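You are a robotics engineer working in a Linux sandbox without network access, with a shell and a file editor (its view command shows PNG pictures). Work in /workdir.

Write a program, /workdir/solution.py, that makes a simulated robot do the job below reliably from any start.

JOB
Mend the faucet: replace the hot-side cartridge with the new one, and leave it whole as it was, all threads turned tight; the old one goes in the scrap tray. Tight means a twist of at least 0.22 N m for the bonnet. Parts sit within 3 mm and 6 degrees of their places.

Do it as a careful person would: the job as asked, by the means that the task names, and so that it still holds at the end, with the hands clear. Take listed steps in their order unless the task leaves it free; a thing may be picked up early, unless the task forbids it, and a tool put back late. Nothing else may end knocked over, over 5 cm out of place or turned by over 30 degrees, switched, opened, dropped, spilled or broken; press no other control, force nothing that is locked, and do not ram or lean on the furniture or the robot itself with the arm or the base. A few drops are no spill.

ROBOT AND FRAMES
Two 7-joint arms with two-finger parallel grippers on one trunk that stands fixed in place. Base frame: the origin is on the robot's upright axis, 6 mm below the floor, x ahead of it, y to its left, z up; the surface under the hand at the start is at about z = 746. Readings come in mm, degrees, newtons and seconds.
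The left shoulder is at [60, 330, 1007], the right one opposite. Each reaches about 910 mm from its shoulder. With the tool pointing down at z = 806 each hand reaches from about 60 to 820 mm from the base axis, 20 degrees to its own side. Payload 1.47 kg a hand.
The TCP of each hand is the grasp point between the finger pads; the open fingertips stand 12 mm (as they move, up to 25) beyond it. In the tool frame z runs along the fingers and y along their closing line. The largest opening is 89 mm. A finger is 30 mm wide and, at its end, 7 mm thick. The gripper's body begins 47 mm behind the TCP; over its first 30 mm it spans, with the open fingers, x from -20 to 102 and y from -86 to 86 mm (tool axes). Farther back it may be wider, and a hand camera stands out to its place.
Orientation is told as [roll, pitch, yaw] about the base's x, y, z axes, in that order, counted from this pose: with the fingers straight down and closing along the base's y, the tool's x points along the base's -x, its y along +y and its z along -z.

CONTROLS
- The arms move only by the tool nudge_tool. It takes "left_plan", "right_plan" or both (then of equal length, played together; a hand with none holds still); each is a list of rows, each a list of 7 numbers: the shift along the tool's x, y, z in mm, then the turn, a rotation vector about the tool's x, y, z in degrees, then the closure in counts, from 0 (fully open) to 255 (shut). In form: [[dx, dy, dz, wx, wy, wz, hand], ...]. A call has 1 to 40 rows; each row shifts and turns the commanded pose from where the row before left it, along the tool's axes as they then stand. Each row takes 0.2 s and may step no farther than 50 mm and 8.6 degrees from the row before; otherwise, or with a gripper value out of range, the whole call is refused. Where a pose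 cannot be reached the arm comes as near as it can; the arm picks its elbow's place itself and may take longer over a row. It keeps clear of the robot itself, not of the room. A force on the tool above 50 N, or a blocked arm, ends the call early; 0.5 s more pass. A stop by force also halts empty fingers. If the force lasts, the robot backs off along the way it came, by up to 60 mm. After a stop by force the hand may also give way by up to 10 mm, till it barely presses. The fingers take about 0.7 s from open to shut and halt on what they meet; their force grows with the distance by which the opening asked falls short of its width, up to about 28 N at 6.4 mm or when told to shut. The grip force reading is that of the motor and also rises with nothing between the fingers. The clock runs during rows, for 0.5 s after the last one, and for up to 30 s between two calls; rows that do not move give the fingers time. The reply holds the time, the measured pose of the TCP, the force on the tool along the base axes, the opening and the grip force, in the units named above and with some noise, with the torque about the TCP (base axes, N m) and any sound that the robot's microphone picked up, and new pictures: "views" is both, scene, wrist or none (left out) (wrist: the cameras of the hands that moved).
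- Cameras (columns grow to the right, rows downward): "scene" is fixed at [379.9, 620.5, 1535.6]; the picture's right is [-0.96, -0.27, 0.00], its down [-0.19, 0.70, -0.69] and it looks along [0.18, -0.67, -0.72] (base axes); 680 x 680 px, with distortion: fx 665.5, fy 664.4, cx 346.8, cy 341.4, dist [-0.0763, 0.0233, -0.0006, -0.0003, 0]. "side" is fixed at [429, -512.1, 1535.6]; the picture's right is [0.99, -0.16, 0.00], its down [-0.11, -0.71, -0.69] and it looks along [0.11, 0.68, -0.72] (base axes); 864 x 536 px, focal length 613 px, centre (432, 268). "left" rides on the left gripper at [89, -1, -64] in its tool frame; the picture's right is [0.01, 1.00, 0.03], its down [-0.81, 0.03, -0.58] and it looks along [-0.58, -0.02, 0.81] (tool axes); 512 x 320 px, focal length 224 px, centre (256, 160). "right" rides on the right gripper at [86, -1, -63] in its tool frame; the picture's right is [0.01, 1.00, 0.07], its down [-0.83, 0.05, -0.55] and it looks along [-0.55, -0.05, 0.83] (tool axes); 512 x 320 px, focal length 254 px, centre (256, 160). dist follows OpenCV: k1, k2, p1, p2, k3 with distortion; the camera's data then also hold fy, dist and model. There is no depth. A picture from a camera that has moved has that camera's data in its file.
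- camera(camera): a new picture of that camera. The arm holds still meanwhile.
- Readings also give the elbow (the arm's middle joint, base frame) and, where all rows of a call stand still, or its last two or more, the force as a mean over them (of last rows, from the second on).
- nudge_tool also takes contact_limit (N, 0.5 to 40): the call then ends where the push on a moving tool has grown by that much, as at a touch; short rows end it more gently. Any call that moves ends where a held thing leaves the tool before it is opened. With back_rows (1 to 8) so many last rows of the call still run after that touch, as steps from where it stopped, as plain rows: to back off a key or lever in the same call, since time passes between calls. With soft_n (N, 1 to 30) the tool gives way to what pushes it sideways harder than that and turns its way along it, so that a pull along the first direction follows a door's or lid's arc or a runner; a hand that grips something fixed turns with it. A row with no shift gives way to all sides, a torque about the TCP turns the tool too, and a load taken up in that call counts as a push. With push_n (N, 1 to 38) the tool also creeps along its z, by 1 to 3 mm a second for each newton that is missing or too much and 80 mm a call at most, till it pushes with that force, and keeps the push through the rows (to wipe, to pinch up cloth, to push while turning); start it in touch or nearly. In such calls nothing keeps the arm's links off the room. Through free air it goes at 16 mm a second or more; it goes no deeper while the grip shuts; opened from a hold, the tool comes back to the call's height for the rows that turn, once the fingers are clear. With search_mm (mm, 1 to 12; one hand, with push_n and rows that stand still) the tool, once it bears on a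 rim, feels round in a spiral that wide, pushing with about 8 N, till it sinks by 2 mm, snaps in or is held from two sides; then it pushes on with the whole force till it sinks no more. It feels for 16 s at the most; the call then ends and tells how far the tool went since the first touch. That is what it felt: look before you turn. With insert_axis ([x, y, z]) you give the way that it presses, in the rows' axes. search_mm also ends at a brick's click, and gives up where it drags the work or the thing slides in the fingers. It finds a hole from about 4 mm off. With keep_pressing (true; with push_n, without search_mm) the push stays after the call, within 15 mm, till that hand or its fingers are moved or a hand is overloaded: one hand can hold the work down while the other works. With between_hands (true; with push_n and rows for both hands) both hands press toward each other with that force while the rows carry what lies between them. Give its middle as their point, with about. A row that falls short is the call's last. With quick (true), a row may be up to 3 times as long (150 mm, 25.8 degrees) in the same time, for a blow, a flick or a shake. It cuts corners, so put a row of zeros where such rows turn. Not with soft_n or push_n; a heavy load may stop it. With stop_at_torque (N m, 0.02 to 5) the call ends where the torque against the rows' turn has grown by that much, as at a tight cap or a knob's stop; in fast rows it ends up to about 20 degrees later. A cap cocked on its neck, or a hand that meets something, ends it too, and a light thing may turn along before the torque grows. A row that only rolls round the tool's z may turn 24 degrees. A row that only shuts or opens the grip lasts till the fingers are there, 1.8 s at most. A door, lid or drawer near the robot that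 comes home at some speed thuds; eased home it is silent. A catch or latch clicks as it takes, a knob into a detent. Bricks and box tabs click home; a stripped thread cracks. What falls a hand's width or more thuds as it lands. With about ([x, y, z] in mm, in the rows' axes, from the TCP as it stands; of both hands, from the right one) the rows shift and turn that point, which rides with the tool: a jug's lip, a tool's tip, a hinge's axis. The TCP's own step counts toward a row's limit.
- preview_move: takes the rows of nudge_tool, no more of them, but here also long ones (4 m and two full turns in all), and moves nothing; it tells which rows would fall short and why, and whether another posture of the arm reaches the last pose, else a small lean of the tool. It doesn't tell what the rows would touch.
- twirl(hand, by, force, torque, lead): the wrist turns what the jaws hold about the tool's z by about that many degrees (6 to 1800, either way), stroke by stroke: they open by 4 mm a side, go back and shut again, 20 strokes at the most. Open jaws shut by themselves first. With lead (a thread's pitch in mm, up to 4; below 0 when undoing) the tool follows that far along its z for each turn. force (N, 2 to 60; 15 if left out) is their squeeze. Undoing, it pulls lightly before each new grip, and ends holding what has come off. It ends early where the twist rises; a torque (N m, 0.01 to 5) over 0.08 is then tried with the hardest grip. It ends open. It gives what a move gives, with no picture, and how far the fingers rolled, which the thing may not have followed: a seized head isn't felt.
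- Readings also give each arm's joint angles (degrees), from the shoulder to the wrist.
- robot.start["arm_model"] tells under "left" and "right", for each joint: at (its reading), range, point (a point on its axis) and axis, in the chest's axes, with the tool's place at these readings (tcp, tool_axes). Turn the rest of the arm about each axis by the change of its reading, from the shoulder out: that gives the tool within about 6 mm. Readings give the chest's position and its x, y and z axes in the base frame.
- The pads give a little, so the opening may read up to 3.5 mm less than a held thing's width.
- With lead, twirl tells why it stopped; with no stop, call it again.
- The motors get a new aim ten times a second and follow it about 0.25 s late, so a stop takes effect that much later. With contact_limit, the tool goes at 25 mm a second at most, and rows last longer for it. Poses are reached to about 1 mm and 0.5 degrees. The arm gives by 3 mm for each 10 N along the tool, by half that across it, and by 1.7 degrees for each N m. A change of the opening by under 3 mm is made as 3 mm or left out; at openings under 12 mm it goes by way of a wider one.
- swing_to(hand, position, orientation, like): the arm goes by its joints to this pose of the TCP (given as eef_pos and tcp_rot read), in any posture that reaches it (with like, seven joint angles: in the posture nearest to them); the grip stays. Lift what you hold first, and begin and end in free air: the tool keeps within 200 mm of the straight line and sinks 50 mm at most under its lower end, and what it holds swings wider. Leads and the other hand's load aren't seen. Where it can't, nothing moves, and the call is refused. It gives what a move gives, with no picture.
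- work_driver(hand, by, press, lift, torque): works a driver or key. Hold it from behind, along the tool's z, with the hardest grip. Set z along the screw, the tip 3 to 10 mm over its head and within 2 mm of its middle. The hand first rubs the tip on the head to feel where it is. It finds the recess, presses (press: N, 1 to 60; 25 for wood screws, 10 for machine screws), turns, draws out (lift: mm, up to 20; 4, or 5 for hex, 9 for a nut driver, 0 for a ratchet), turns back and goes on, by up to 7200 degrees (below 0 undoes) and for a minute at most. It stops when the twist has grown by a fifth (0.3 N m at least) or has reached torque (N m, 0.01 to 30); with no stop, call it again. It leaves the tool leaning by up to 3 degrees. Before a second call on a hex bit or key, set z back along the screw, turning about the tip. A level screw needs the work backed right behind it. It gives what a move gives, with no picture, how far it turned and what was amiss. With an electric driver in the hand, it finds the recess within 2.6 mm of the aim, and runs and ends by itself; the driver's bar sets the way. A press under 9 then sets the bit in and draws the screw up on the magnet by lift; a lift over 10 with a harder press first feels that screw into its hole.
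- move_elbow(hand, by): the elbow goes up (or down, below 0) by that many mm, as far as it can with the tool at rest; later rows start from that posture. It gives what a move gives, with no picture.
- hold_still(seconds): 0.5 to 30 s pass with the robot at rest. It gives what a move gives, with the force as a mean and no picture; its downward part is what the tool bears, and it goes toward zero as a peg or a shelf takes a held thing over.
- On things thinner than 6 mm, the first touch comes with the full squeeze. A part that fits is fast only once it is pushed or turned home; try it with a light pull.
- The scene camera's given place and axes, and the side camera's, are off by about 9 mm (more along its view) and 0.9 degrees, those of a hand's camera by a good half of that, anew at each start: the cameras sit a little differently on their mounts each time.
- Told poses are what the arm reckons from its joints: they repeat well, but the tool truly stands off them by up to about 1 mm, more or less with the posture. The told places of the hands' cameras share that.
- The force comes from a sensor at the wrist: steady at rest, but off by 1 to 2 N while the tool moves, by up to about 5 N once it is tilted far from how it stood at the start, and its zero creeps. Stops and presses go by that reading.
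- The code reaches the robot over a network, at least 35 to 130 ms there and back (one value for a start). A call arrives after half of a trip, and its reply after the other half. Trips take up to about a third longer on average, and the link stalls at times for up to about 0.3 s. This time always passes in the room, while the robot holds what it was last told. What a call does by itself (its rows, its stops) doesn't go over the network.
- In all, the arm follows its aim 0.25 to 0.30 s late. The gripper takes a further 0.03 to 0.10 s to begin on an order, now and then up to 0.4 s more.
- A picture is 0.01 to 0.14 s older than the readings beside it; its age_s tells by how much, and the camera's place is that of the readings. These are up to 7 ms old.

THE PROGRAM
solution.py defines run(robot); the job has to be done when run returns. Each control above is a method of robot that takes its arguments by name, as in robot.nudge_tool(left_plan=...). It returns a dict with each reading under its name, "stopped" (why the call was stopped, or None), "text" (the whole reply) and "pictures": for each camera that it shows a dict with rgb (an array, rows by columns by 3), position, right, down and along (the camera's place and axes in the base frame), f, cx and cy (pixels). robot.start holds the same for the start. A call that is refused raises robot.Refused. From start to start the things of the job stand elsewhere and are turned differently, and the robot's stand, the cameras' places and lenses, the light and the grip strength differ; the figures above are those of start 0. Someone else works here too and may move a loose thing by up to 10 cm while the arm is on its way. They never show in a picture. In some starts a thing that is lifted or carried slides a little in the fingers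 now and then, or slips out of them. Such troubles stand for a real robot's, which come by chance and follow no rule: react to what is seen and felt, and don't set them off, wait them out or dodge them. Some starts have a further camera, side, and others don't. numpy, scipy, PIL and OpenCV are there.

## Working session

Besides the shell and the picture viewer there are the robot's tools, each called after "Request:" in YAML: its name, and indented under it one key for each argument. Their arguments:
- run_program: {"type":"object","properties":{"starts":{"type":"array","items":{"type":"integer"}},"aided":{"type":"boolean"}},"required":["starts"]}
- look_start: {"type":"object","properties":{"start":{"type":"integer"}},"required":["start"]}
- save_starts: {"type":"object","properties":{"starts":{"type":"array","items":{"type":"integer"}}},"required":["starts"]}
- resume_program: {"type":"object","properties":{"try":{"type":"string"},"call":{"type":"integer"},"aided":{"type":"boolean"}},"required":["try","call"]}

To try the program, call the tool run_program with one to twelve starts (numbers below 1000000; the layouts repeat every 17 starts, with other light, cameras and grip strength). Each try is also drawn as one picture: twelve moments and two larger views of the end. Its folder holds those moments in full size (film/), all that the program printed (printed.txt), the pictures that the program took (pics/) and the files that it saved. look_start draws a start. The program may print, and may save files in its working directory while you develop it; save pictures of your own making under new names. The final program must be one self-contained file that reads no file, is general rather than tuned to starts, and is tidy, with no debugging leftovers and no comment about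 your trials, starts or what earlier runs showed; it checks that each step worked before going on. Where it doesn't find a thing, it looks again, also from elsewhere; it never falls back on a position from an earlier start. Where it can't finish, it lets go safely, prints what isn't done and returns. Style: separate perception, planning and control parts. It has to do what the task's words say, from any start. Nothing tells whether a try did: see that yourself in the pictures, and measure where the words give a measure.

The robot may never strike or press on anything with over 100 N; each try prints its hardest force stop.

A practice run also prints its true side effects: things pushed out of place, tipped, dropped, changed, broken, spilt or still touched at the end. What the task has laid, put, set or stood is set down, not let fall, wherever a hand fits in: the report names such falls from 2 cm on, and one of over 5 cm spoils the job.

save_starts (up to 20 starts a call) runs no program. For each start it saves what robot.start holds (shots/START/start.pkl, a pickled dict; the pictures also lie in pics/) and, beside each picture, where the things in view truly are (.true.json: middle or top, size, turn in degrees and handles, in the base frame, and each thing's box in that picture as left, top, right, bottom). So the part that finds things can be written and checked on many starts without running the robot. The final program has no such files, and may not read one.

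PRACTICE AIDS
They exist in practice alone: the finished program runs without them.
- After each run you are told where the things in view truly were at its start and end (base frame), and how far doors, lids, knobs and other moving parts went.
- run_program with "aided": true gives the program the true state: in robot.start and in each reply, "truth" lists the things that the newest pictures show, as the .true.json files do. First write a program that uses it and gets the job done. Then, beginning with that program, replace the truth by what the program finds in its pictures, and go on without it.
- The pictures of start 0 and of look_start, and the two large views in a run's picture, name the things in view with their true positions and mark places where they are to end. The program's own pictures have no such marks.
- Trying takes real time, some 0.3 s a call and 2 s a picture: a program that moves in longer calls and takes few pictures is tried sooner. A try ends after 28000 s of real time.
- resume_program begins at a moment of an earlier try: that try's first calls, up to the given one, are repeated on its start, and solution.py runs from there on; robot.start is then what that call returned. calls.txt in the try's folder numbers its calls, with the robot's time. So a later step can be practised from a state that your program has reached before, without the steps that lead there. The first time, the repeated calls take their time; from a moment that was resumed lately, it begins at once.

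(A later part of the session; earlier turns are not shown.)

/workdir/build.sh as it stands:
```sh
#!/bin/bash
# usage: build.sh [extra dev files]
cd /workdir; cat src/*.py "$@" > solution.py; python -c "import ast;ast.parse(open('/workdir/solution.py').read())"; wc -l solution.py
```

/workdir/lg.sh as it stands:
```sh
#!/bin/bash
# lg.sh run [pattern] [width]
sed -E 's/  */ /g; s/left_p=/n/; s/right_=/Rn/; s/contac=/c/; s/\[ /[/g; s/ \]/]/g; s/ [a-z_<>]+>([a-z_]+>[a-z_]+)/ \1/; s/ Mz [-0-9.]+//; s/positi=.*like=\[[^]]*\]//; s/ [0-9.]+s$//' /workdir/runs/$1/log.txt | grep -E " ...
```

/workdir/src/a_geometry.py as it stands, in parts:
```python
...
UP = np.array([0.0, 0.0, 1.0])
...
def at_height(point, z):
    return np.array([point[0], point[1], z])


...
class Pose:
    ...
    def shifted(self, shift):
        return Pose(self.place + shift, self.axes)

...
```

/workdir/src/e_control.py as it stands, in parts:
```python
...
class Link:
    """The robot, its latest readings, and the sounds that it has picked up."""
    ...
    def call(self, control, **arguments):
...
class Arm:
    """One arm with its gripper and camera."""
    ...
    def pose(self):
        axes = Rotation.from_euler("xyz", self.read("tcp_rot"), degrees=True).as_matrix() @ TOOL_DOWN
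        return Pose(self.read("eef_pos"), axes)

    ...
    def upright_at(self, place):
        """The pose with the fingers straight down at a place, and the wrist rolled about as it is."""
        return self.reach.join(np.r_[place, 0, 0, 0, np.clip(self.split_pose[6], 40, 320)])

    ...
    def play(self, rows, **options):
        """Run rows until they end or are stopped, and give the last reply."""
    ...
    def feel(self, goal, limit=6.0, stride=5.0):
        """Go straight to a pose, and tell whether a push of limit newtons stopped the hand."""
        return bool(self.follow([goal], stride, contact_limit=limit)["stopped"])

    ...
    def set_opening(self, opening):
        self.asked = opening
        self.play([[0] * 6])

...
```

Request:
resume_program:
  try: "023_start6"
  call: 97
  aided: true

```text
start 6: the program ran to its end; ended at 366 s after 21 calls; force stops 0; side effects: tap hot is still touched; picture: runs/025_start6/film.png
truly, at the start (base frame, mm): new cartridge middle [613.0, 298.0, 776.0], turned 53.0 degrees; bonnet middle [677.0, 47.0, 871.0], turned 77.0 degrees; hot cross handle middle [677.0, 47.0, 908.0], turned -96.0 degrees; bonnet middle [654.0, -165.0, 870.0], turned -96.0 degrees; cold cross handle middle [654.0, -165.0, 908.0], turned -96.0 degrees; scrap dish top [528.0, -118.0, 745.0], turned -105.0 degrees; dark slat middle [495.0, -726.0, 748.0], turned 176.0 degrees; dark slat middle [527.0, -677.0, 748.0], turned 174.0 degrees; dark slat middle [532.0, -631.0, 748.0], turned 174.0 degrees; dark slat middle [537.0, -586.0, 748.0], turned 174.0 degrees; slatted base middle [534.0, -880.0, 799.0], turned -96.0 degrees; acorn cap middle [648.0, -713.0, 751.0], turned 115.0 degrees; acorn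 cap middle [629.0, -555.0, 751.0], turned 39.0 degrees; dark slat middle [587.0, -496.0, 748.0], turned -153.0 degrees; acorn cap middle [716.0, -662.0, 751.0], turned 96.0 degrees
truly, at the end (base frame, mm): new cartridge middle [678.0, 46.0, 874.0], turned 59.0 degrees; bonnet middle [465.0, 161.0, 759.0], turned 161.0 degrees; hot cross handle middle [546.0, 101.0, 755.0], turned -59.0 degrees; bonnet middle [654.0, -165.0, 870.0], turned -96.0 degrees; cold cross handle middle [654.0, -165.0, 908.0], turned -96.0 degrees; hot-side cartridge middle [530.0, -119.0, 780.0], turned -50.0 degrees; scrap dish top [528.0, -118.0, 745.0], turned -105.0 degrees; faucet leaflet middle [867.0, -38.0, 879.0], turned -101.0 degrees; scrap tray middle [528.0, -118.0, 751.0], turned -105.0 degrees; dark slat middle [537.0, -586.0, 748.0], turned 174.0 degrees; dark slat middle [532.0, -631.0, 748.0], turned 174.0 degrees; dark slat middle [587.0, -496.0, 748.0], turned -153.0 degrees
held [([677.0, 46.0, 889.0], 59.0, 1)] [676.1, 46.2, 919.0] [-1.2, -2.3, 7.4] 7.9
open [([677.0, 46.0, 889.0], 59.0, 1)] [676.1, 46.2, 919.0] [0.4, 0.4, 0.0] 30.4
up [([677.0, 46.0, 889.0], 59.0, 1)] [675.7, 49.5, 971.4] [0.3, -0.3, 0.1] 30.4
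3 [([677.0, 46.0, 889.0], 59.0, 1)] [675.3, 47.6, 949.0] [0.0, -0.1, 0.3] 0.0
10 [([678.0, 46.0, 889.0], 59.0, 1)] [675.8, 47.5, 948.9] [0.5, 0.0, 0.4] 0.0
20 [([679.0, 45.0, 882.0], 59.0, 6)] [679.7, 45.3, 941.3] [0.1, -0.6, 17.7] 0.0
30 [([678.0, 46.0, 874.0], 59.0, 4)] [677.5, 46.1, 934.4] [0.8, -0.5, 22.6] 0.0
38 [([678.0, 46.0, 874.0], 59.0, 3)] [677.1, 46.3, 934.3] [-2.1, 1.2, 27.7] 0.0
```

```bash
cd /workdir && for r in 012_start3 021_start12 022_start2 022_start16 023_start9 023_start10 023_start14; do echo $r; ./lg.sh $r '.' 240 | sed -n '/STEP screw the bonnet/,$p' | grep -E 'insert>(search|feel n(1[0-9]|[23][0-9]))|feel_top>feel n[0-9][0-9]|fit_on_axis|twirl' | sed -E 's/push_n=15 search=3//; s/the left tool went since the first touch//; s/ j-?[0-9]+,-?[0-9]+//; s/^#[0-9]+ t[0-9]+//; s/\] \[[^]]*\] F/] F/; s/lead=.*torque=0.4//; s/stopped in row.*//' | cut -c1-150; done
```

```text
012_start3
 insert>feel n34 c4 [634.2 159.5 870.3] F [-0.9 0.5 -0.2] w 43.7 TOUCH 31 
 tighten_bonnet>twirl by=720 force=28 torque=0.4 lead=2.2 [634.2 159.3 868.] F [0.2 0.2 -0.1] w 65.3 fingers rolled: 720.0 strokes: 5
 tighten_bonnet>twirl by=720 force=28 torque=0.4 lead=2.2 [634.6 159.4 866.9] F [0. 0.3 -0.1] w 66.0 fingers rolled: 413.0 strokes: 5 stopped: the twi
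 insert>feel n13 c4 [634.8 160.6 915.1] F [-0.5 0.7 -0.6] w 58.3 TOUCH 6 (
 feel_top>feel n40 c36 [634.7 158.6 932.3] F [-0.1 0.3 2.] w 0.0 heard: snap TOUCH 30 
 feel_top>feel n12 c3 [634. 159.2 932.5] F [-0.1 0.3 0.3] w 0.0 TOUCH 5 (
021_start12
 insert>feel n35 c4 [670.9 149.4 873.2] F [-0.4 0.8 0.5] w 44.0 TOUCH 32 
 tighten_bonnet>twirl by=900  [670.6 149.3 867.] F [0.1 0.8 0.3] w 64.4 fingers rolled: 900.0 strokes: 6
 tighten_bonnet>twirl by=900  [670.8 149.4 866.6] F [0.3 0.9 0.] w 64.4 fingers rolled: 61.0 strokes: 3 stopped: the twist at the wrist rose to the to
 * fit_on_axis bonnet [671.1 149.7 860.7] tilt0 yaw0 s0.56 d[0. 0. 0.1]
 insert>feel n14 c4 [671.3 150.3 906.9] F [0.4 0.8 0.] w 59.1 TOUCH 12 
 feel_top>feel n40 c38 [671.1 150.2 936.8] F [-0.7 1. 0.9] w 0.0 heard: snap TOUCH 35 
 feel_top>feel n13 c3 [670.9 150.1 936.6] F [0. 1. 0.] w 0.0 TOUCH 5 (
 * fit_on_axis handle [670.9 149.8 898.1] tilt0 yaw-2 s0.49 d[-0.1 0. 0.2]
022_start2
 insert>feel n33 c4 [657.8 92.9 860.7] F [-0.2 0.3 0.8] w 39.6 TOUCH 27 
 tighten_bonnet>twirl by=900  [657.3 92.4 856.] F [-0.2 -0.2 0.2] w 59.5 fingers rolled: 900.0 strokes: 6
 tighten_bonnet>twirl by=360  [658.7 92.6 855.] F [0.1 0.2 0.] w 58.8 fingers rolled: 360.0 strokes: 3
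 tighten_bonnet>twirl by=360  [657.9 92.8 854.1] F [0.2 -0.2 0.] w 58.8 fingers rolled: 41.0 strokes: 2 stopped: the twist at the wrist rose to the to
 * fit_on_axis bonnet [657.3 92.4 846.5] tilt0 yaw-0 s0.55 d[0. 0. 0.4]
 insert>feel n13 c4 [657.8 92.5 892.2] F [0.2 0.1 0.8] w 54.5 TOUCH 13 
 feel_top>feel n40 c38 [657.3 92.3 917.5] F [-1. 0.4 3.] w 0.0 heard: snap TOUCH 34 
 feel_top>feel n13 c3 [657.2 92.2 917.6] F [-0.2 0.2 0.6] w 0.0 TOUCH 5 (
 * fit_on_axis handle [657.3 92.5 880.8] tilt0 yaw-2 s0.52 d[0. 0.1 0.5]
022_start16
 insert>feel n37 c4 [659.4 184.3 875.4] F [-0.3 -0.1 -1.6] w 44.8 TOUCH 34 
 tighten_bonnet>twirl by=900  [659.6 184.2 869.9] F [-0.7 0.3 0.5] w 67.2 fingers rolled: 900.0 strokes: 6
 tighten_bonnet>twirl by=360  [659.9 184.6 869.5] F [-0.8 0.6 0.] w 67.2 fingers rolled: 128.0 strokes: 4 stopped: the twist at the wrist rose to the 
 * fit_on_axis bonnet [659.7 184.9 863.4] tilt0 yaw-0 s0.57 d[-0. 0. 0.1]
 insert>feel n15 c4 [660. 184.7 911.] F [-1.6 0.2 0.3] w 61.6 TOUCH 13 
 feel_top>feel n40 c38 [660. 185.4 941.3] F [-0.8 1. 2.5] w 0.0 heard: snap TOUCH 35 
 feel_top>feel n13 c3 [660.3 185.2 941.2] F [-1.4 0.3 0.7] w 0.0 TOUCH 4 (
 * fit_on_axis handle [659.7 184.9 902.] tilt0 yaw-2 s0.50 d[-0.1 0. -0.2]
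023_start9
 insert>feel n34 c4 [731.2 305.4 875.5] F [0.1 -0.1 -2.2] w 42.8 TOUCH 30 
 tighten_bonnet>twirl by=900  [730.5 305.5 871.3] F [-0.3 0.3 0.2] w 63.2 fingers rolled: 900.0 strokes: 7
 tighten_bonnet>twirl by=360  [730.7 305.2 869.7] F [-0.3 0.1 0.3] w 62.4 fingers rolled: 186.0 strokes: 4 stopped: the twist at the wrist rose to the
 * fit_on_axis bonnet [731.2 305.2 862.1] tilt0 yaw-0 s0.51 d[0.1 -0. 0.]
 insert>feel n14 c4 [730.7 303.7 911.9] F [0.6 -0.8 -1.2] w 57.6 TOUCH 11 
 insert>search n10  [731.5 303.5 908.2] F [-3.6 0.4 1.4] w 57.6 : [0.8, -0.3, 0.3] 
 feel_top>feel n40 c38 [731.5 304.7 936.7] F [-1.5 0.1 2.8] w 0.0 heard: snap TOUCH 38 
 feel_top>feel n13 c3 [731.5 304.9 936.9] F [-1. 0.1 0.5] w 0.0 TOUCH 4 (
 * fit_on_axis handle [731. 305.1 898.6] tilt0 yaw-3 s0.43 d[-0.2 -0.1 0.1]
023_start10
 insert>feel n35 c4 [687.2 70.1 878.9] F [0.1 -0.9 -1.4] w 43.9 TOUCH 31 
 tighten_bonnet>twirl by=900  [687.5 70.8 873.5] F [0.1 0.2 0.3] w 65.3 fingers rolled: 900.0 strokes: 6
 tighten_bonnet>twirl by=360  [687.7 70.1 873.5] F [0. 0.1 0.2] w 64.5 fingers rolled: 86.0 strokes: 3 stopped: the twist at the wrist rose to the tor
 * fit_on_axis bonnet [687.4 70.5 867.] tilt0 yaw-0 s0.49 d[0. -0.1 0.9]
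 insert>feel n15 c4 [686.9 70.8 912.6] F [0.9 0.6 0.3] w 58.8 TOUCH 13 
 feel_top>feel n40 c38 [687.6 70.6 942.1] F [-0.3 0.6 2.4] w 0.0 heard: snap TOUCH 38 
 feel_top>feel n13 c3 [687. 70.4 942.] F [0.2 0.8 0.6] w 0.0 TOUCH 6 (
 * fit_on_axis handle [687.4 70.6 903.6] tilt0 yaw6 s0.52 d[0.1 0. 0.3]
023_start14
 insert>feel n34 c4 [678.5 72.8 873.9] F [0.7 -0.1 -1.7] w 42.0 TOUCH 30 
 tighten_bonnet>twirl by=900  [678. 73.2 868.8] F [0.2 -0.4 -0.8] w 63.1 fingers rolled: 900.0 strokes: 6
 tighten_bonnet>twirl by=360  [678. 73.3 869.] F [-0.2 -0.2 -0.3] w 63.1 fingers rolled: 40.0 strokes: 2 stopped: the twist at the wrist rose to the t
 * fit_on_axis bonnet [678.1 72.9 861.6] tilt0 yaw-0 s0.54 d[-0. -0.1 1.]
 insert>feel n14 c4 [678.6 73.3 907.5] F [0.2 -0.4 0.1] w 58.0 TOUCH 14 
 feel_top>feel n40 c38 [678. 73.6 935.6] F [-1. -0.5 1.7] w 0.0 heard: snap TOUCH 36 
 feel_top>feel n13 c3 [677.5 73.4 935.5] F [-0.1 -0.5 0.] w 0.0 TOUCH 5 (
 * fit_on_axis handle [678.1 73.1 897.6] tilt0 yaw-2 s0.51 d[-0. 0.1 0.4]
```

```bash
cd /workdir && grep -h heard runs/0[12]*/log.txt | sed -E 's/^#[0-9]+ t[0-9]+ //; s/ (left_|right|by=).*(w [0-9]+).*heard:/ \2 heard:/' | cut -c1-70 | sed -E 's/(TOUCH|stopped).*//' | sort | uniq -c; cat > dev/x_rel.py <<'E'
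np.set_printoptions(suppress=True, precision=1, linewidth=220)
def run(robot):
    link = Link(robot); arm = Arm(link, 'left'); arm.asked = -5
    def t(tag):
        r = link.call('hold_still', seconds=0.5)
        print(tag, [(x['centre'], x['yaw'], x['tilt']) for x in r.get('truth', []) if x['name'] == 'new cartridge'], r['left_eef_pos'], r['left_force'], r['left_gripper_width'], link.heard[:10]); link.heard = ''
    t('held')
    for f in (4, 12, 18, 24, 30, 38, 38):
        arm.feel(arm.pose.shifted(-UP*30), f, stride=1.5); t(f)
    for i in range(12):
        arm.play([[0,0,-2,0,0,0]]); t('up')
    for i in range(14):
        arm.play([[0,0,2,0,0,0]]); t('down')
    arm.set_opening(30); t('open')
E
./build.sh dev/x_rel.py
```

```text
      1  1.8 [ 470.3 -173.8 1129.8] err [ 0.3  0.2 -0.2] F [ 0.4  0.  -0.2] M 
      1  101.7 [ 655.3   63.5 1098. ] err [-1.5 -2.  -1.4] F [ 0.  -0.7 -0.4] 
      1  107.9 [638.7 111.4 897.8] err [ 0.1  0.2 -0.1] F [-0.1  0.1  0. ] M [
      1  109.4 [670.2 366.9 913.8] err [-2.5 -0.2 -0.1] F [-0.1  0.4 -0.3] M [
      1  2.1 [ 470.1 -262.4 1129.9] err [ 0.1  0.1 -0.1] F [ 0.7  0.  -0.2] M 
      1  2.7 [ 470.1 -216.4 1130.3] err [ 0.1 -0.4  0.3] F [0.2 0.9 0.6] M [-0
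      2 bring_over>travel>sweep w 0 heard: thud 
      1 bring_over>travel>sweep w 31 heard: thud 
      1 bring_over>travel>sweep w 43 heard: thud 
      1 grip 121.4 [677.5  72.  949.2] err [-0.5  0.   1.2] F [ 0.3 -0.1 -0.1]
      1 grip 78.9 [632.3 158.5 879.3] err [ -1.7  -0.5 -20.7] F [ 1.8 -0.5 -0.
      1 grip 91.5 [676.3  48.  883.7] err [ -0.7   1.  -30.3] F [-0.7  0.  -2.
      1 pick>slide>feel w 54 heard: pop
      1 pick>slide>feel w 57 heard: pop
      5 pick>slide>feel w 58 heard: pop
      3 pick>slide>feel w 59 heard: pop
      2 pick>slide>feel w 60 heard: pop
      1 pick>slide>feel w 61 heard: pop
      1 press28 123.1 [635.  159.4 931.7] err [ 0.8  0.5 -1.1] F [-10.8   2.6 
      1 press28 126.9 [685.6 118.4 922.4] err [-0.1  0.3 -1. ] F [-10.2   2.4 
      1 press28 71.8 [670.5 147.8 936.3] err [-0.5  0.4 -1.1] F [-8.3  5.  28.
      1 press28 73.8 [635.7 159.7 931.8] err [ 0.4  0.3 -1. ] F [-11.4   3.   
      1 press28 73.8 [639.7 111.6 922.1] err [-0.4  0.5 -0.6] F [-9.2  8.7 28.
      1 press28 76.0 [686.8 118.8 922.2] err [-0.2  0.5 -1.1] F [-10.1   2.1  
      1 press37 74.3 [655.3  89.9 931.5] err [-0.3 -0.1 -1.1] F [-13.6   2.9  
      1 press37 75.9 [647.8  79.8 937.7] err [-0.2  0.2 -0.9] F [-13.6   3.6  
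      1 press37 77.5 [678.8  71.8 935.7] err [ 0.2  0.2 -1. ] F [-11.7   3.3  
      1 press37 84.3 [677.3  46.5 946.5] err [-0.4 -0.3 -0.8] F [-8.6  2.1 36.
      1 press37 95.4 [685.7 359.1 938.3] err [-0.3 -0.4 -1.1] F [-14.7  -0.7  
      7 press_handle>feel_top>feel w 0 heard: snap 
      1 pull 103.4 [683.3 360.8 912.3] err [ -1.7   0.8 -28.7] F [-1.9  0.4 -0
      1 pull 31.5 [671.6 149.6 939.4] err [0.6 0.6 0.4] F [ 0.  -0.1 -1.4] M [
      1 pull 32.4 [634.  159.2 934.7] err [ 0.   0.2 -0.3] F [-0.1  0.  -1.2] 
      1 pull 32.6 [655.5  89.7 934.3] err [ 0.5 -0.3 -0.7] F [ 0.1 -0.2 -1.1] 
      1 pull 32.8 [701.3 144.6 940.8] err [0.3 0.6 0.8] F [ 0.2 -0.7 -1. ] M [
      1 pull 33.0 [639.9 112.  925.4] err [-0.1  0.   0.4] F [ 0.  -0.1 -0.9] 
      1 pull 33.5 [686.2 118.7 925.1] err [ 0.2 -0.3  0.1] F [-0.2  0.  -0.4] 
      1 pull 34.0 [646.7  78.6 940.6] err [-0.3 -0.4  0.6] F [-0.5  0.3 -0.6] 
      1 pull 35.6 [677.8  72.5 937.9] err [-0.2  0.5 -0.1] F [-0.4  1.  -0.4] 
      1 pull 40.9 [659.5 183.8 943.9] err [-0.5 -0.2 -0.1] F [-0.3 -0.3 -1.4] 
      1 pull 42.3 [687.8  70.8 944.6] err [-0.2 -0.2 -0.4] F [ 0.6 -0.4 -1.7] 
      1 pull 43.1 [677.3  47.5 949.5] err [0.3 0.5 0.5] F [ 0.1 -0.1 -1. ] M [
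      1 pull 52.2 [684.9 359.6 940.6] err [-0.1 -0.4 -0.4] F [-0.6  0.3 -1.3] 
      1 pull 79.8 [672.  150.1 919.5] err [  1.    1.1 -19.5] F [ 0.  -0.1 -1.
      1 pull 82.0 [639.7 111.7 906.4] err [ -0.3  -0.3 -18.6] F [-0.2  0.1 -1.
      1 pull 82.3 [654.5  90.2 905.2] err [ -0.5   0.2 -29.8] F [ 0.   0.1 -4.
      1 pull 84.0 [645.6  78.7 912. ] err [ -1.4  -0.3 -28. ] F [ 1.1 -0.8 -2.
      1 pull 84.4 [685.3 118.5 903.5] err [ -0.7  -0.5 -21.5] F [-0.2  0.  -0.
      1 pull 86.3 [678.3  72.4 908.9] err [  0.3   0.4 -29.1] F [ 3.2  0.1 -1.
      2 spot_faucet>rest_arms>sweep w 88 heard: snap
      1 travel>rest_arms>sweep w 88 heard: snap
1713 solution.py
```

Request:
resume_program:
  try: "023_start6"
  call: 97
  aided: true

```text
start 6: the program ran to its end; ended at 413 s after 69 calls; force stops 1, the hardest at 52 N; side effects: the hand isn't clear of tap hot; picture: runs/026_start6/film.png
truly, at the start (base frame, mm): new cartridge middle [613.0, 298.0, 776.0], turned 53.0 degrees; bonnet middle [677.0, 47.0, 871.0], turned 77.0 degrees; hot cross handle middle [677.0, 47.0, 908.0], turned -96.0 degrees; bonnet middle [654.0, -165.0, 870.0], turned -96.0 degrees; cold cross handle middle [654.0, -165.0, 908.0], turned -96.0 degrees; scrap dish top [528.0, -118.0, 745.0], turned -105.0 degrees; dark slat middle [495.0, -726.0, 748.0], turned 176.0 degrees; dark slat middle [527.0, -677.0, 748.0], turned 174.0 degrees; dark slat middle [532.0, -631.0, 748.0], turned 174.0 degrees; dark slat middle [537.0, -586.0, 748.0], turned 174.0 degrees; slatted base middle [534.0, -880.0, 799.0], turned -96.0 degrees; acorn cap middle [648.0, -713.0, 751.0], turned 115.0 degrees; acorn cap middle [629.0, -555.0, 751.0], turned 39.0 degrees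; dark slat middle [587.0, -496.0, 748.0], turned -153.0 degrees; acorn cap middle [716.0, -662.0, 751.0], turned 96.0 degrees
truly, at the end (base frame, mm): new cartridge middle [678.0, 46.0, 886.0], turned 59.0 degrees; bonnet middle [465.0, 161.0, 759.0], turned 161.0 degrees; hot cross handle middle [546.0, 101.0, 755.0], turned -59.0 degrees; bonnet middle [654.0, -165.0, 870.0], turned -96.0 degrees; cold cross handle middle [654.0, -165.0, 908.0], turned -96.0 degrees; hot-side cartridge middle [530.0, -119.0, 780.0], turned -50.0 degrees; scrap dish top [528.0, -118.0, 745.0], turned -105.0 degrees; faucet leaflet middle [867.0, -38.0, 879.0], turned -101.0 degrees; scrap tray middle [528.0, -118.0, 751.0], turned -105.0 degrees; dark slat middle [537.0, -586.0, 748.0], turned 174.0 degrees; dark slat middle [532.0, -631.0, 748.0], turned 174.0 degrees; dark slat middle [587.0, -496.0, 748.0], turned -153.0 degrees
.9, 45.8, 905.6] [-4.9, 1.7, 20.0] 7.9 
30 [([678.0, 46.0, 874.0], 59.0, 2)] [678.3, 45.3, 901.8] [-3.0, 0.0, 3.1] 7.9 
38 [([678.0, 46.0, 874.0], 59.0, 2)] [678.3, 45.4, 901.8] [-3.2, 0.4, 3.4] 7.9 
38 [([678.0, 46.0, 874.0], 59.0, 2)] [678.4, 45.4, 901.8] [-3.1, 0.8, 3.4] 7.9 
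up [([678.0, 46.0, 874.0], 59.0, 2)] [678.4, 45.4, 901.8] [-2.6, 0.4, 0.6] 7.9 
up [([678.0, 46.0, 874.0], 59.0, 2)] [678.4, 45.4, 901.8] [-2.5, -0.1, -3.5] 7.9 
up [([678.0, 46.0, 874.0], 59.0, 2)] [678.4, 45.4, 901.8] [-2.5, -0.6, -7.8] 7.9 
up [([678.0, 46.0, 874.0], 59.0, 2)] [678.4, 45.4, 901.9] [-1.6, 0.2, -14.3] 7.9 
up [([678.0, 46.0, 876.0], 59.0, 2)] [678.5, 45.2, 903.6] [-0.9, 0.5, -14.5] 7.9 
up [([678.0, 46.0, 878.0], 59.0, 2)] [678.6, 45.4, 905.5] [-0.9, 0.0, -14.8] 7.9 
up [([678.0, 46.0, 881.0], 59.0, 2)] [678.7, 45.5, 908.6] [-1.4, 0.5, -13.9] 7.9 
up [([678.0, 46.0, 883.0], 59.0, 2)] [678.5, 45.8, 910.5] [0.5, -0.7, -14.1] 7.9 
up [([678.0, 46.0, 885.0], 59.0, 2)] [678.6, 45.9, 913.1] [-1.3, 0.2, -14.0] 7.9 
up [([678.0, 46.0, 887.0], 59.0, 2)] [678.4, 45.7, 914.5] [0.2, -0.3, -14.2] 7.9 
up [([678.0, 47.0, 889.0], 59.0, 2)] [678.4, 46.0, 916.6] [0.2, -0.4, -14.2] 7.9 
up [([679.0, 46.0, 898.0], 59.0, 2)] [679.0, 45.8, 925.0] [0.0, 0.0, -0.9] 7.9 
down [([679.0, 47.0, 895.0], 59.0, 2)] [678.7, 45.9, 922.9] [0.9, 0.5, 0.2] 7.9 
down [([679.0, 47.0, 895.0], 59.0, 2)] [678.7, 45.9, 922.9] [-0.1, 0.7, 2.8] 7.9 
down [([679.0, 47.0, 895.0], 59.0, 2)] [678.7, 45.9, 922.9] [-1.0, 1.1, 5.3] 7.9 
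down [([679.0, 47.0, 895.0], 59.0, 2)] [678.7, 45.8, 922.9] [-2.1, 1.5, 7.7] 7.9 
down [([679.0, 46.0, 895.0], 59.0, 2)] [678.7, 45.8, 922.8] [-2.8, 1.8, 10.0] 7.9 
down [([679.0, 46.0, 895.0], 59.0, 2)] [678.8, 45.7, 922.5] [-3.6, 2.0, 12.1] 7.9 
down [([679.0, 46.0, 894.0], 59.0, 2)] [679.0, 45.5, 921.0] [-3.8, 2.3, 12.1] 7.9 
down [([679.0, 46.0, 892.0], 59.0, 2)] [679.0, 45.3, 919.4] [-4.2, 2.5, 12.9] 7.9 
down [([679.0, 46.0, 890.0], 59.0, 2)] [678.8, 45.2, 917.5] [-4.1, 2.4, 12.6] 7.9 
down [([679.0, 46.0, 890.0], 59.0, 2)] [678.8, 45.2, 917.5] [-4.8, 2.8, 14.8] 7.9 
down [([679.0, 46.0, 890.0], 59.0, 2)] [678.8, 45.2, 917.5] [-5.7, 3.1, 17.2] 7.9 
down [([679.0, 46.0, 890.0], 59.0, 2)] [678.8, 45.2, 917.4] [-6.6, 3.5, 19.6] 7.9 
down [([679.0, 46.0, 889.0], 59.0, 2)] [678.7, 45.1, 916.3] [-7.2, 3.7, 20.6] 7.9 
down [([679.0, 46.0, 886.0], 59.0, 3)] [678.9, 45.3, 914.1] [-9.1, 5.0, 20.9] 7.9 
open [([678.0, 46.0, 886.0], 59.0, 3)] [678.9, 45.3, 914.1] [0.3, 0.1, -0.1] 30.4
```

```bash
cd /workdir && cat > dev/x_rel.py <<'E'
np.set_printoptions(suppress=True, precision=1, linewidth=220)
def run(robot):
    link = Link(robot); link.call('hold_still', seconds=0.5); arm = Arm(link, 'left'); arm.asked = -5
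    ax = arm.upright_at(arm.pose.place).axes
    for dx, dy in [(d, 0) for d in (-5, -3, -2, -1, -.5, 0, .5, 1, 1.5, 2, 3, 5)] + [(0.5, d) for d in (-3, -1.5, -1, -.5, .5, 1, 1.5, 3)]:
        p = Pose(np.array([676.5 + dx, 46.4 + dy, 934]), ax)
        arm.feel(p, 40); arm.feel(p.shifted(-UP*30), 4, stride=1.5)
        print(arm.pose.place - [676.5, 46.4, 904.8], end=' ')
        arm.feel(Pose(at_height(arm.pose.place, 934), ax), 40)
E
./build.sh dev/x_rel.py
```

```text
1708 solution.py
```

Request:
resume_program:
  try: "023_start6"
  call: 95

```text
start 6: the program ran to its end; ended at 395 s after 61 calls; force stops 0; side effects: tap hot is still touched; picture: runs/027_start6/film.png
truly, at the start (base frame, mm): new cartridge middle [613.0, 298.0, 776.0], turned 53.0 degrees; bonnet middle [677.0, 47.0, 871.0], turned 77.0 degrees; hot cross handle middle [677.0, 47.0, 908.0], turned -96.0 degrees; bonnet middle [654.0, -165.0, 870.0], turned -96.0 degrees; cold cross handle middle [654.0, -165.0, 908.0], turned -96.0 degrees; scrap dish top [528.0, -118.0, 745.0], turned -105.0 degrees; dark slat middle [495.0, -726.0, 748.0], turned 176.0 degrees; dark slat middle [527.0, -677.0, 748.0], turned 174.0 degrees; dark slat middle [532.0, -631.0, 748.0], turned 174.0 degrees; dark slat middle [537.0, -586.0, 748.0], turned 174.0 degrees; slatted base middle [534.0, -880.0, 799.0], turned -96.0 degrees; acorn cap middle [648.0, -713.0, 751.0], turned 115.0 degrees; acorn cap middle [629.0, -555.0, 751.0], turned 39.0 degrees; dark slat middle [587.0, -496.0, 748.0], turned -153.0 degrees; acorn cap middle [716.0, -662.0, 751.0], turned 96.0 degrees
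truly, at the end (base frame, mm): new cartridge middle [678.0, 50.0, 903.0], turned 56.0 degrees; bonnet middle [465.0, 161.0, 759.0], turned 161.0 degrees; hot cross handle middle [546.0, 101.0, 755.0], turned -59.0 degrees; bonnet middle [654.0, -165.0, 870.0], turned -96.0 degrees; cold cross handle middle [654.0, -165.0, 908.0], turned -96.0 degrees; hot-side cartridge middle [530.0, -119.0, 780.0], turned -50.0 degrees; scrap dish top [528.0, -118.0, 745.0], turned -105.0 degrees; faucet leaflet middle [867.0, -38.0, 879.0], turned -101.0 degrees; scrap tray middle [528.0, -118.0, 751.0], turned -105.0 degrees; dark slat middle [537.0, -586.0, 748.0], turned 174.0 degrees; dark slat middle [532.0, -631.0, 748.0], turned 174.0 degrees; dark slat middle [587.0, -496.0, 748.0], turned -153.0 degrees
[-4.8 -0.1 25.4] [-2.2  0.3 21.3] [-2.1  0.6 21.7] [-1.1 -0.1 21.6] [-1.   0.1 21.5] [-1.   0.1 21.7] [-0.1  0.1 22.9] [ 0.1  0.  24. ] [ 1.4 -0.5 24.8] [ 1.4 -0.5 25. ] [ 2.8 -0.6 25. ] [ 5.2  0.4 25.2] [ 1.5 -3.5 25.2] [ 0.  -1.  23.6] [ 0.6 -0.5 23.5] [ 0.  -0.6 23.7] [-0.2 -0.2 22.5] [-0.6  0.3 22.8] [ 0.   0.5 23. ] [ 0.5  3.2 25.2]
```

```bash
cd /workdir && cat > dev/x_rel.py <<'E'
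np.set_printoptions(suppress=True, precision=1, linewidth=220)
def run(robot):
    link = Link(robot); link.call('hold_still', seconds=0.5); arm = Arm(link, 'left'); arm.asked = -5
    def t(tag):
        r = link.call('hold_still', seconds=0.5)
        print(tag, [(x['centre'], x['tilt']) for x in r.get('truth', []) if x['name'] == 'new cartridge'], r['left_eef_pos'], r['left_tcp_rot'][:2], r['left_force'], link.heard[:10]); link.heard = ''
    ax = arm.upright_at(arm.pose.place).axes
    def at(z): return Pose(np.array([676.5, 46.4, z]), ax)
    def again():
        arm.feel(at(arm.pose.place[2]), 40); t('centred')
        arm.feel(at(938), 40); arm.feel(at(933), 40); arm.feel(at(900), 4, stride=2); t('touch')
    arm.play([[0]*6]*15, push_n=35, soft_n=2); t('soft')
    again()
    arm.play([[0]*6]*15, push_n=35); t('push')
    again()
    arm.feel(at(885), 35, stride=1.2); t('feel')
    again()
E
./build.sh dev/x_rel.py
```

```text
1716 solution.py
```

Request:
resume_program:
  try: "023_start6"
  call: 96
  aided: true

```text
start 6: the program ran to its end; ended at 357 s after 25 calls; force stops 1, the hardest at 50 N; side effects: tap hot is still touched; picture: runs/028_start6/film.png
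truly, at the start (base frame, mm): new cartridge middle [613.0, 298.0, 776.0], turned 53.0 degrees; bonnet middle [677.0, 47.0, 871.0], turned 77.0 degrees; hot cross handle middle [677.0, 47.0, 908.0], turned -96.0 degrees; bonnet middle [654.0, -165.0, 870.0], turned -96.0 degrees; cold cross handle middle [654.0, -165.0, 908.0], turned -96.0 degrees; scrap dish top [528.0, -118.0, 745.0], turned -105.0 degrees; dark slat middle [495.0, -726.0, 748.0], turned 176.0 degrees; dark slat middle [527.0, -677.0, 748.0], turned 174.0 degrees; dark slat middle [532.0, -631.0, 748.0], turned 174.0 degrees; dark slat middle [537.0, -586.0, 748.0], turned 174.0 degrees; slatted base middle [534.0, -880.0, 799.0], turned -96.0 degrees; acorn cap middle [648.0, -713.0, 751.0], turned 115.0 degrees; acorn cap middle [629.0, -555.0, 751.0], turned 39.0 degrees; dark slat middle [587.0, -496.0, 748.0], turned -153.0 degrees; acorn cap middle [716.0, -662.0, 751.0], turned 96.0 degrees
truly, at the end (base frame, mm): new cartridge middle [678.0, 46.0, 895.0], turned 59.0 degrees; bonnet middle [465.0, 161.0, 759.0], turned 161.0 degrees; hot cross handle middle [546.0, 101.0, 755.0], turned -59.0 degrees; bonnet middle [654.0, -165.0, 870.0], turned -96.0 degrees; cold cross handle middle [654.0, -165.0, 908.0], turned -96.0 degrees; hot-side cartridge middle [530.0, -119.0, 780.0], turned -50.0 degrees; scrap dish top [528.0, -118.0, 745.0], turned -105.0 degrees; faucet leaflet middle [867.0, -38.0, 879.0], turned -101.0 degrees; scrap tray middle [528.0, -118.0, 751.0], turned -105.0 degrees; dark slat middle [537.0, -586.0, 748.0], turned 174.0 degrees; dark slat middle [532.0, -631.0, 748.0], turned 174.0 degrees; dark slat middle [587.0, -496.0, 748.0], turned -153.0 degrees
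soft [([678.0, 46.0, 874.0], 4)] [678.8, 45.1, 902.1] [0.0, 0.9] [-2.6, 1.3, 33.3] 
centred [([677.0, 46.0, 874.0], 3)] [678.0, 45.7, 902.0] [0.0, 0.7] [0.3, 0.2, 0.1] 
touch [([676.0, 47.0, 896.0], 0)] [676.7, 46.2, 923.5] [-0.1, -0.1] [0.8, -0.5, 0.0] 
push [([678.0, 46.0, 874.0], 1)] [677.9, 45.5, 901.1] [0.0, 1.1] [-9.0, 4.2, 34.6] 
centred [([678.0, 46.0, 874.0], 1)] [678.2, 45.5, 901.1] [0.1, 0.5] [-6.1, 2.7, 33.2] 
touch [([678.0, 47.0, 899.0], 7)] [675.1, 47.4, 932.6] [0.0, -0.5] [0.5, 0.0, 0.0] 
feel [([682.0, 46.0, 899.0], 2)] [679.6, 45.5, 925.5] [0.0, 1.6] [0.0, 0.1, 0.2] 
centred [([678.0, 48.0, 898.0], 0)] [676.1, 47.3, 925.3] [-0.2, 0.1] [0.3, -0.1, -0.9] 
touch [([678.0, 46.0, 895.0], 0)] [676.2, 46.2, 922.0] [0.0, 0.0] [-1.0, -1.8, -4.4]
```

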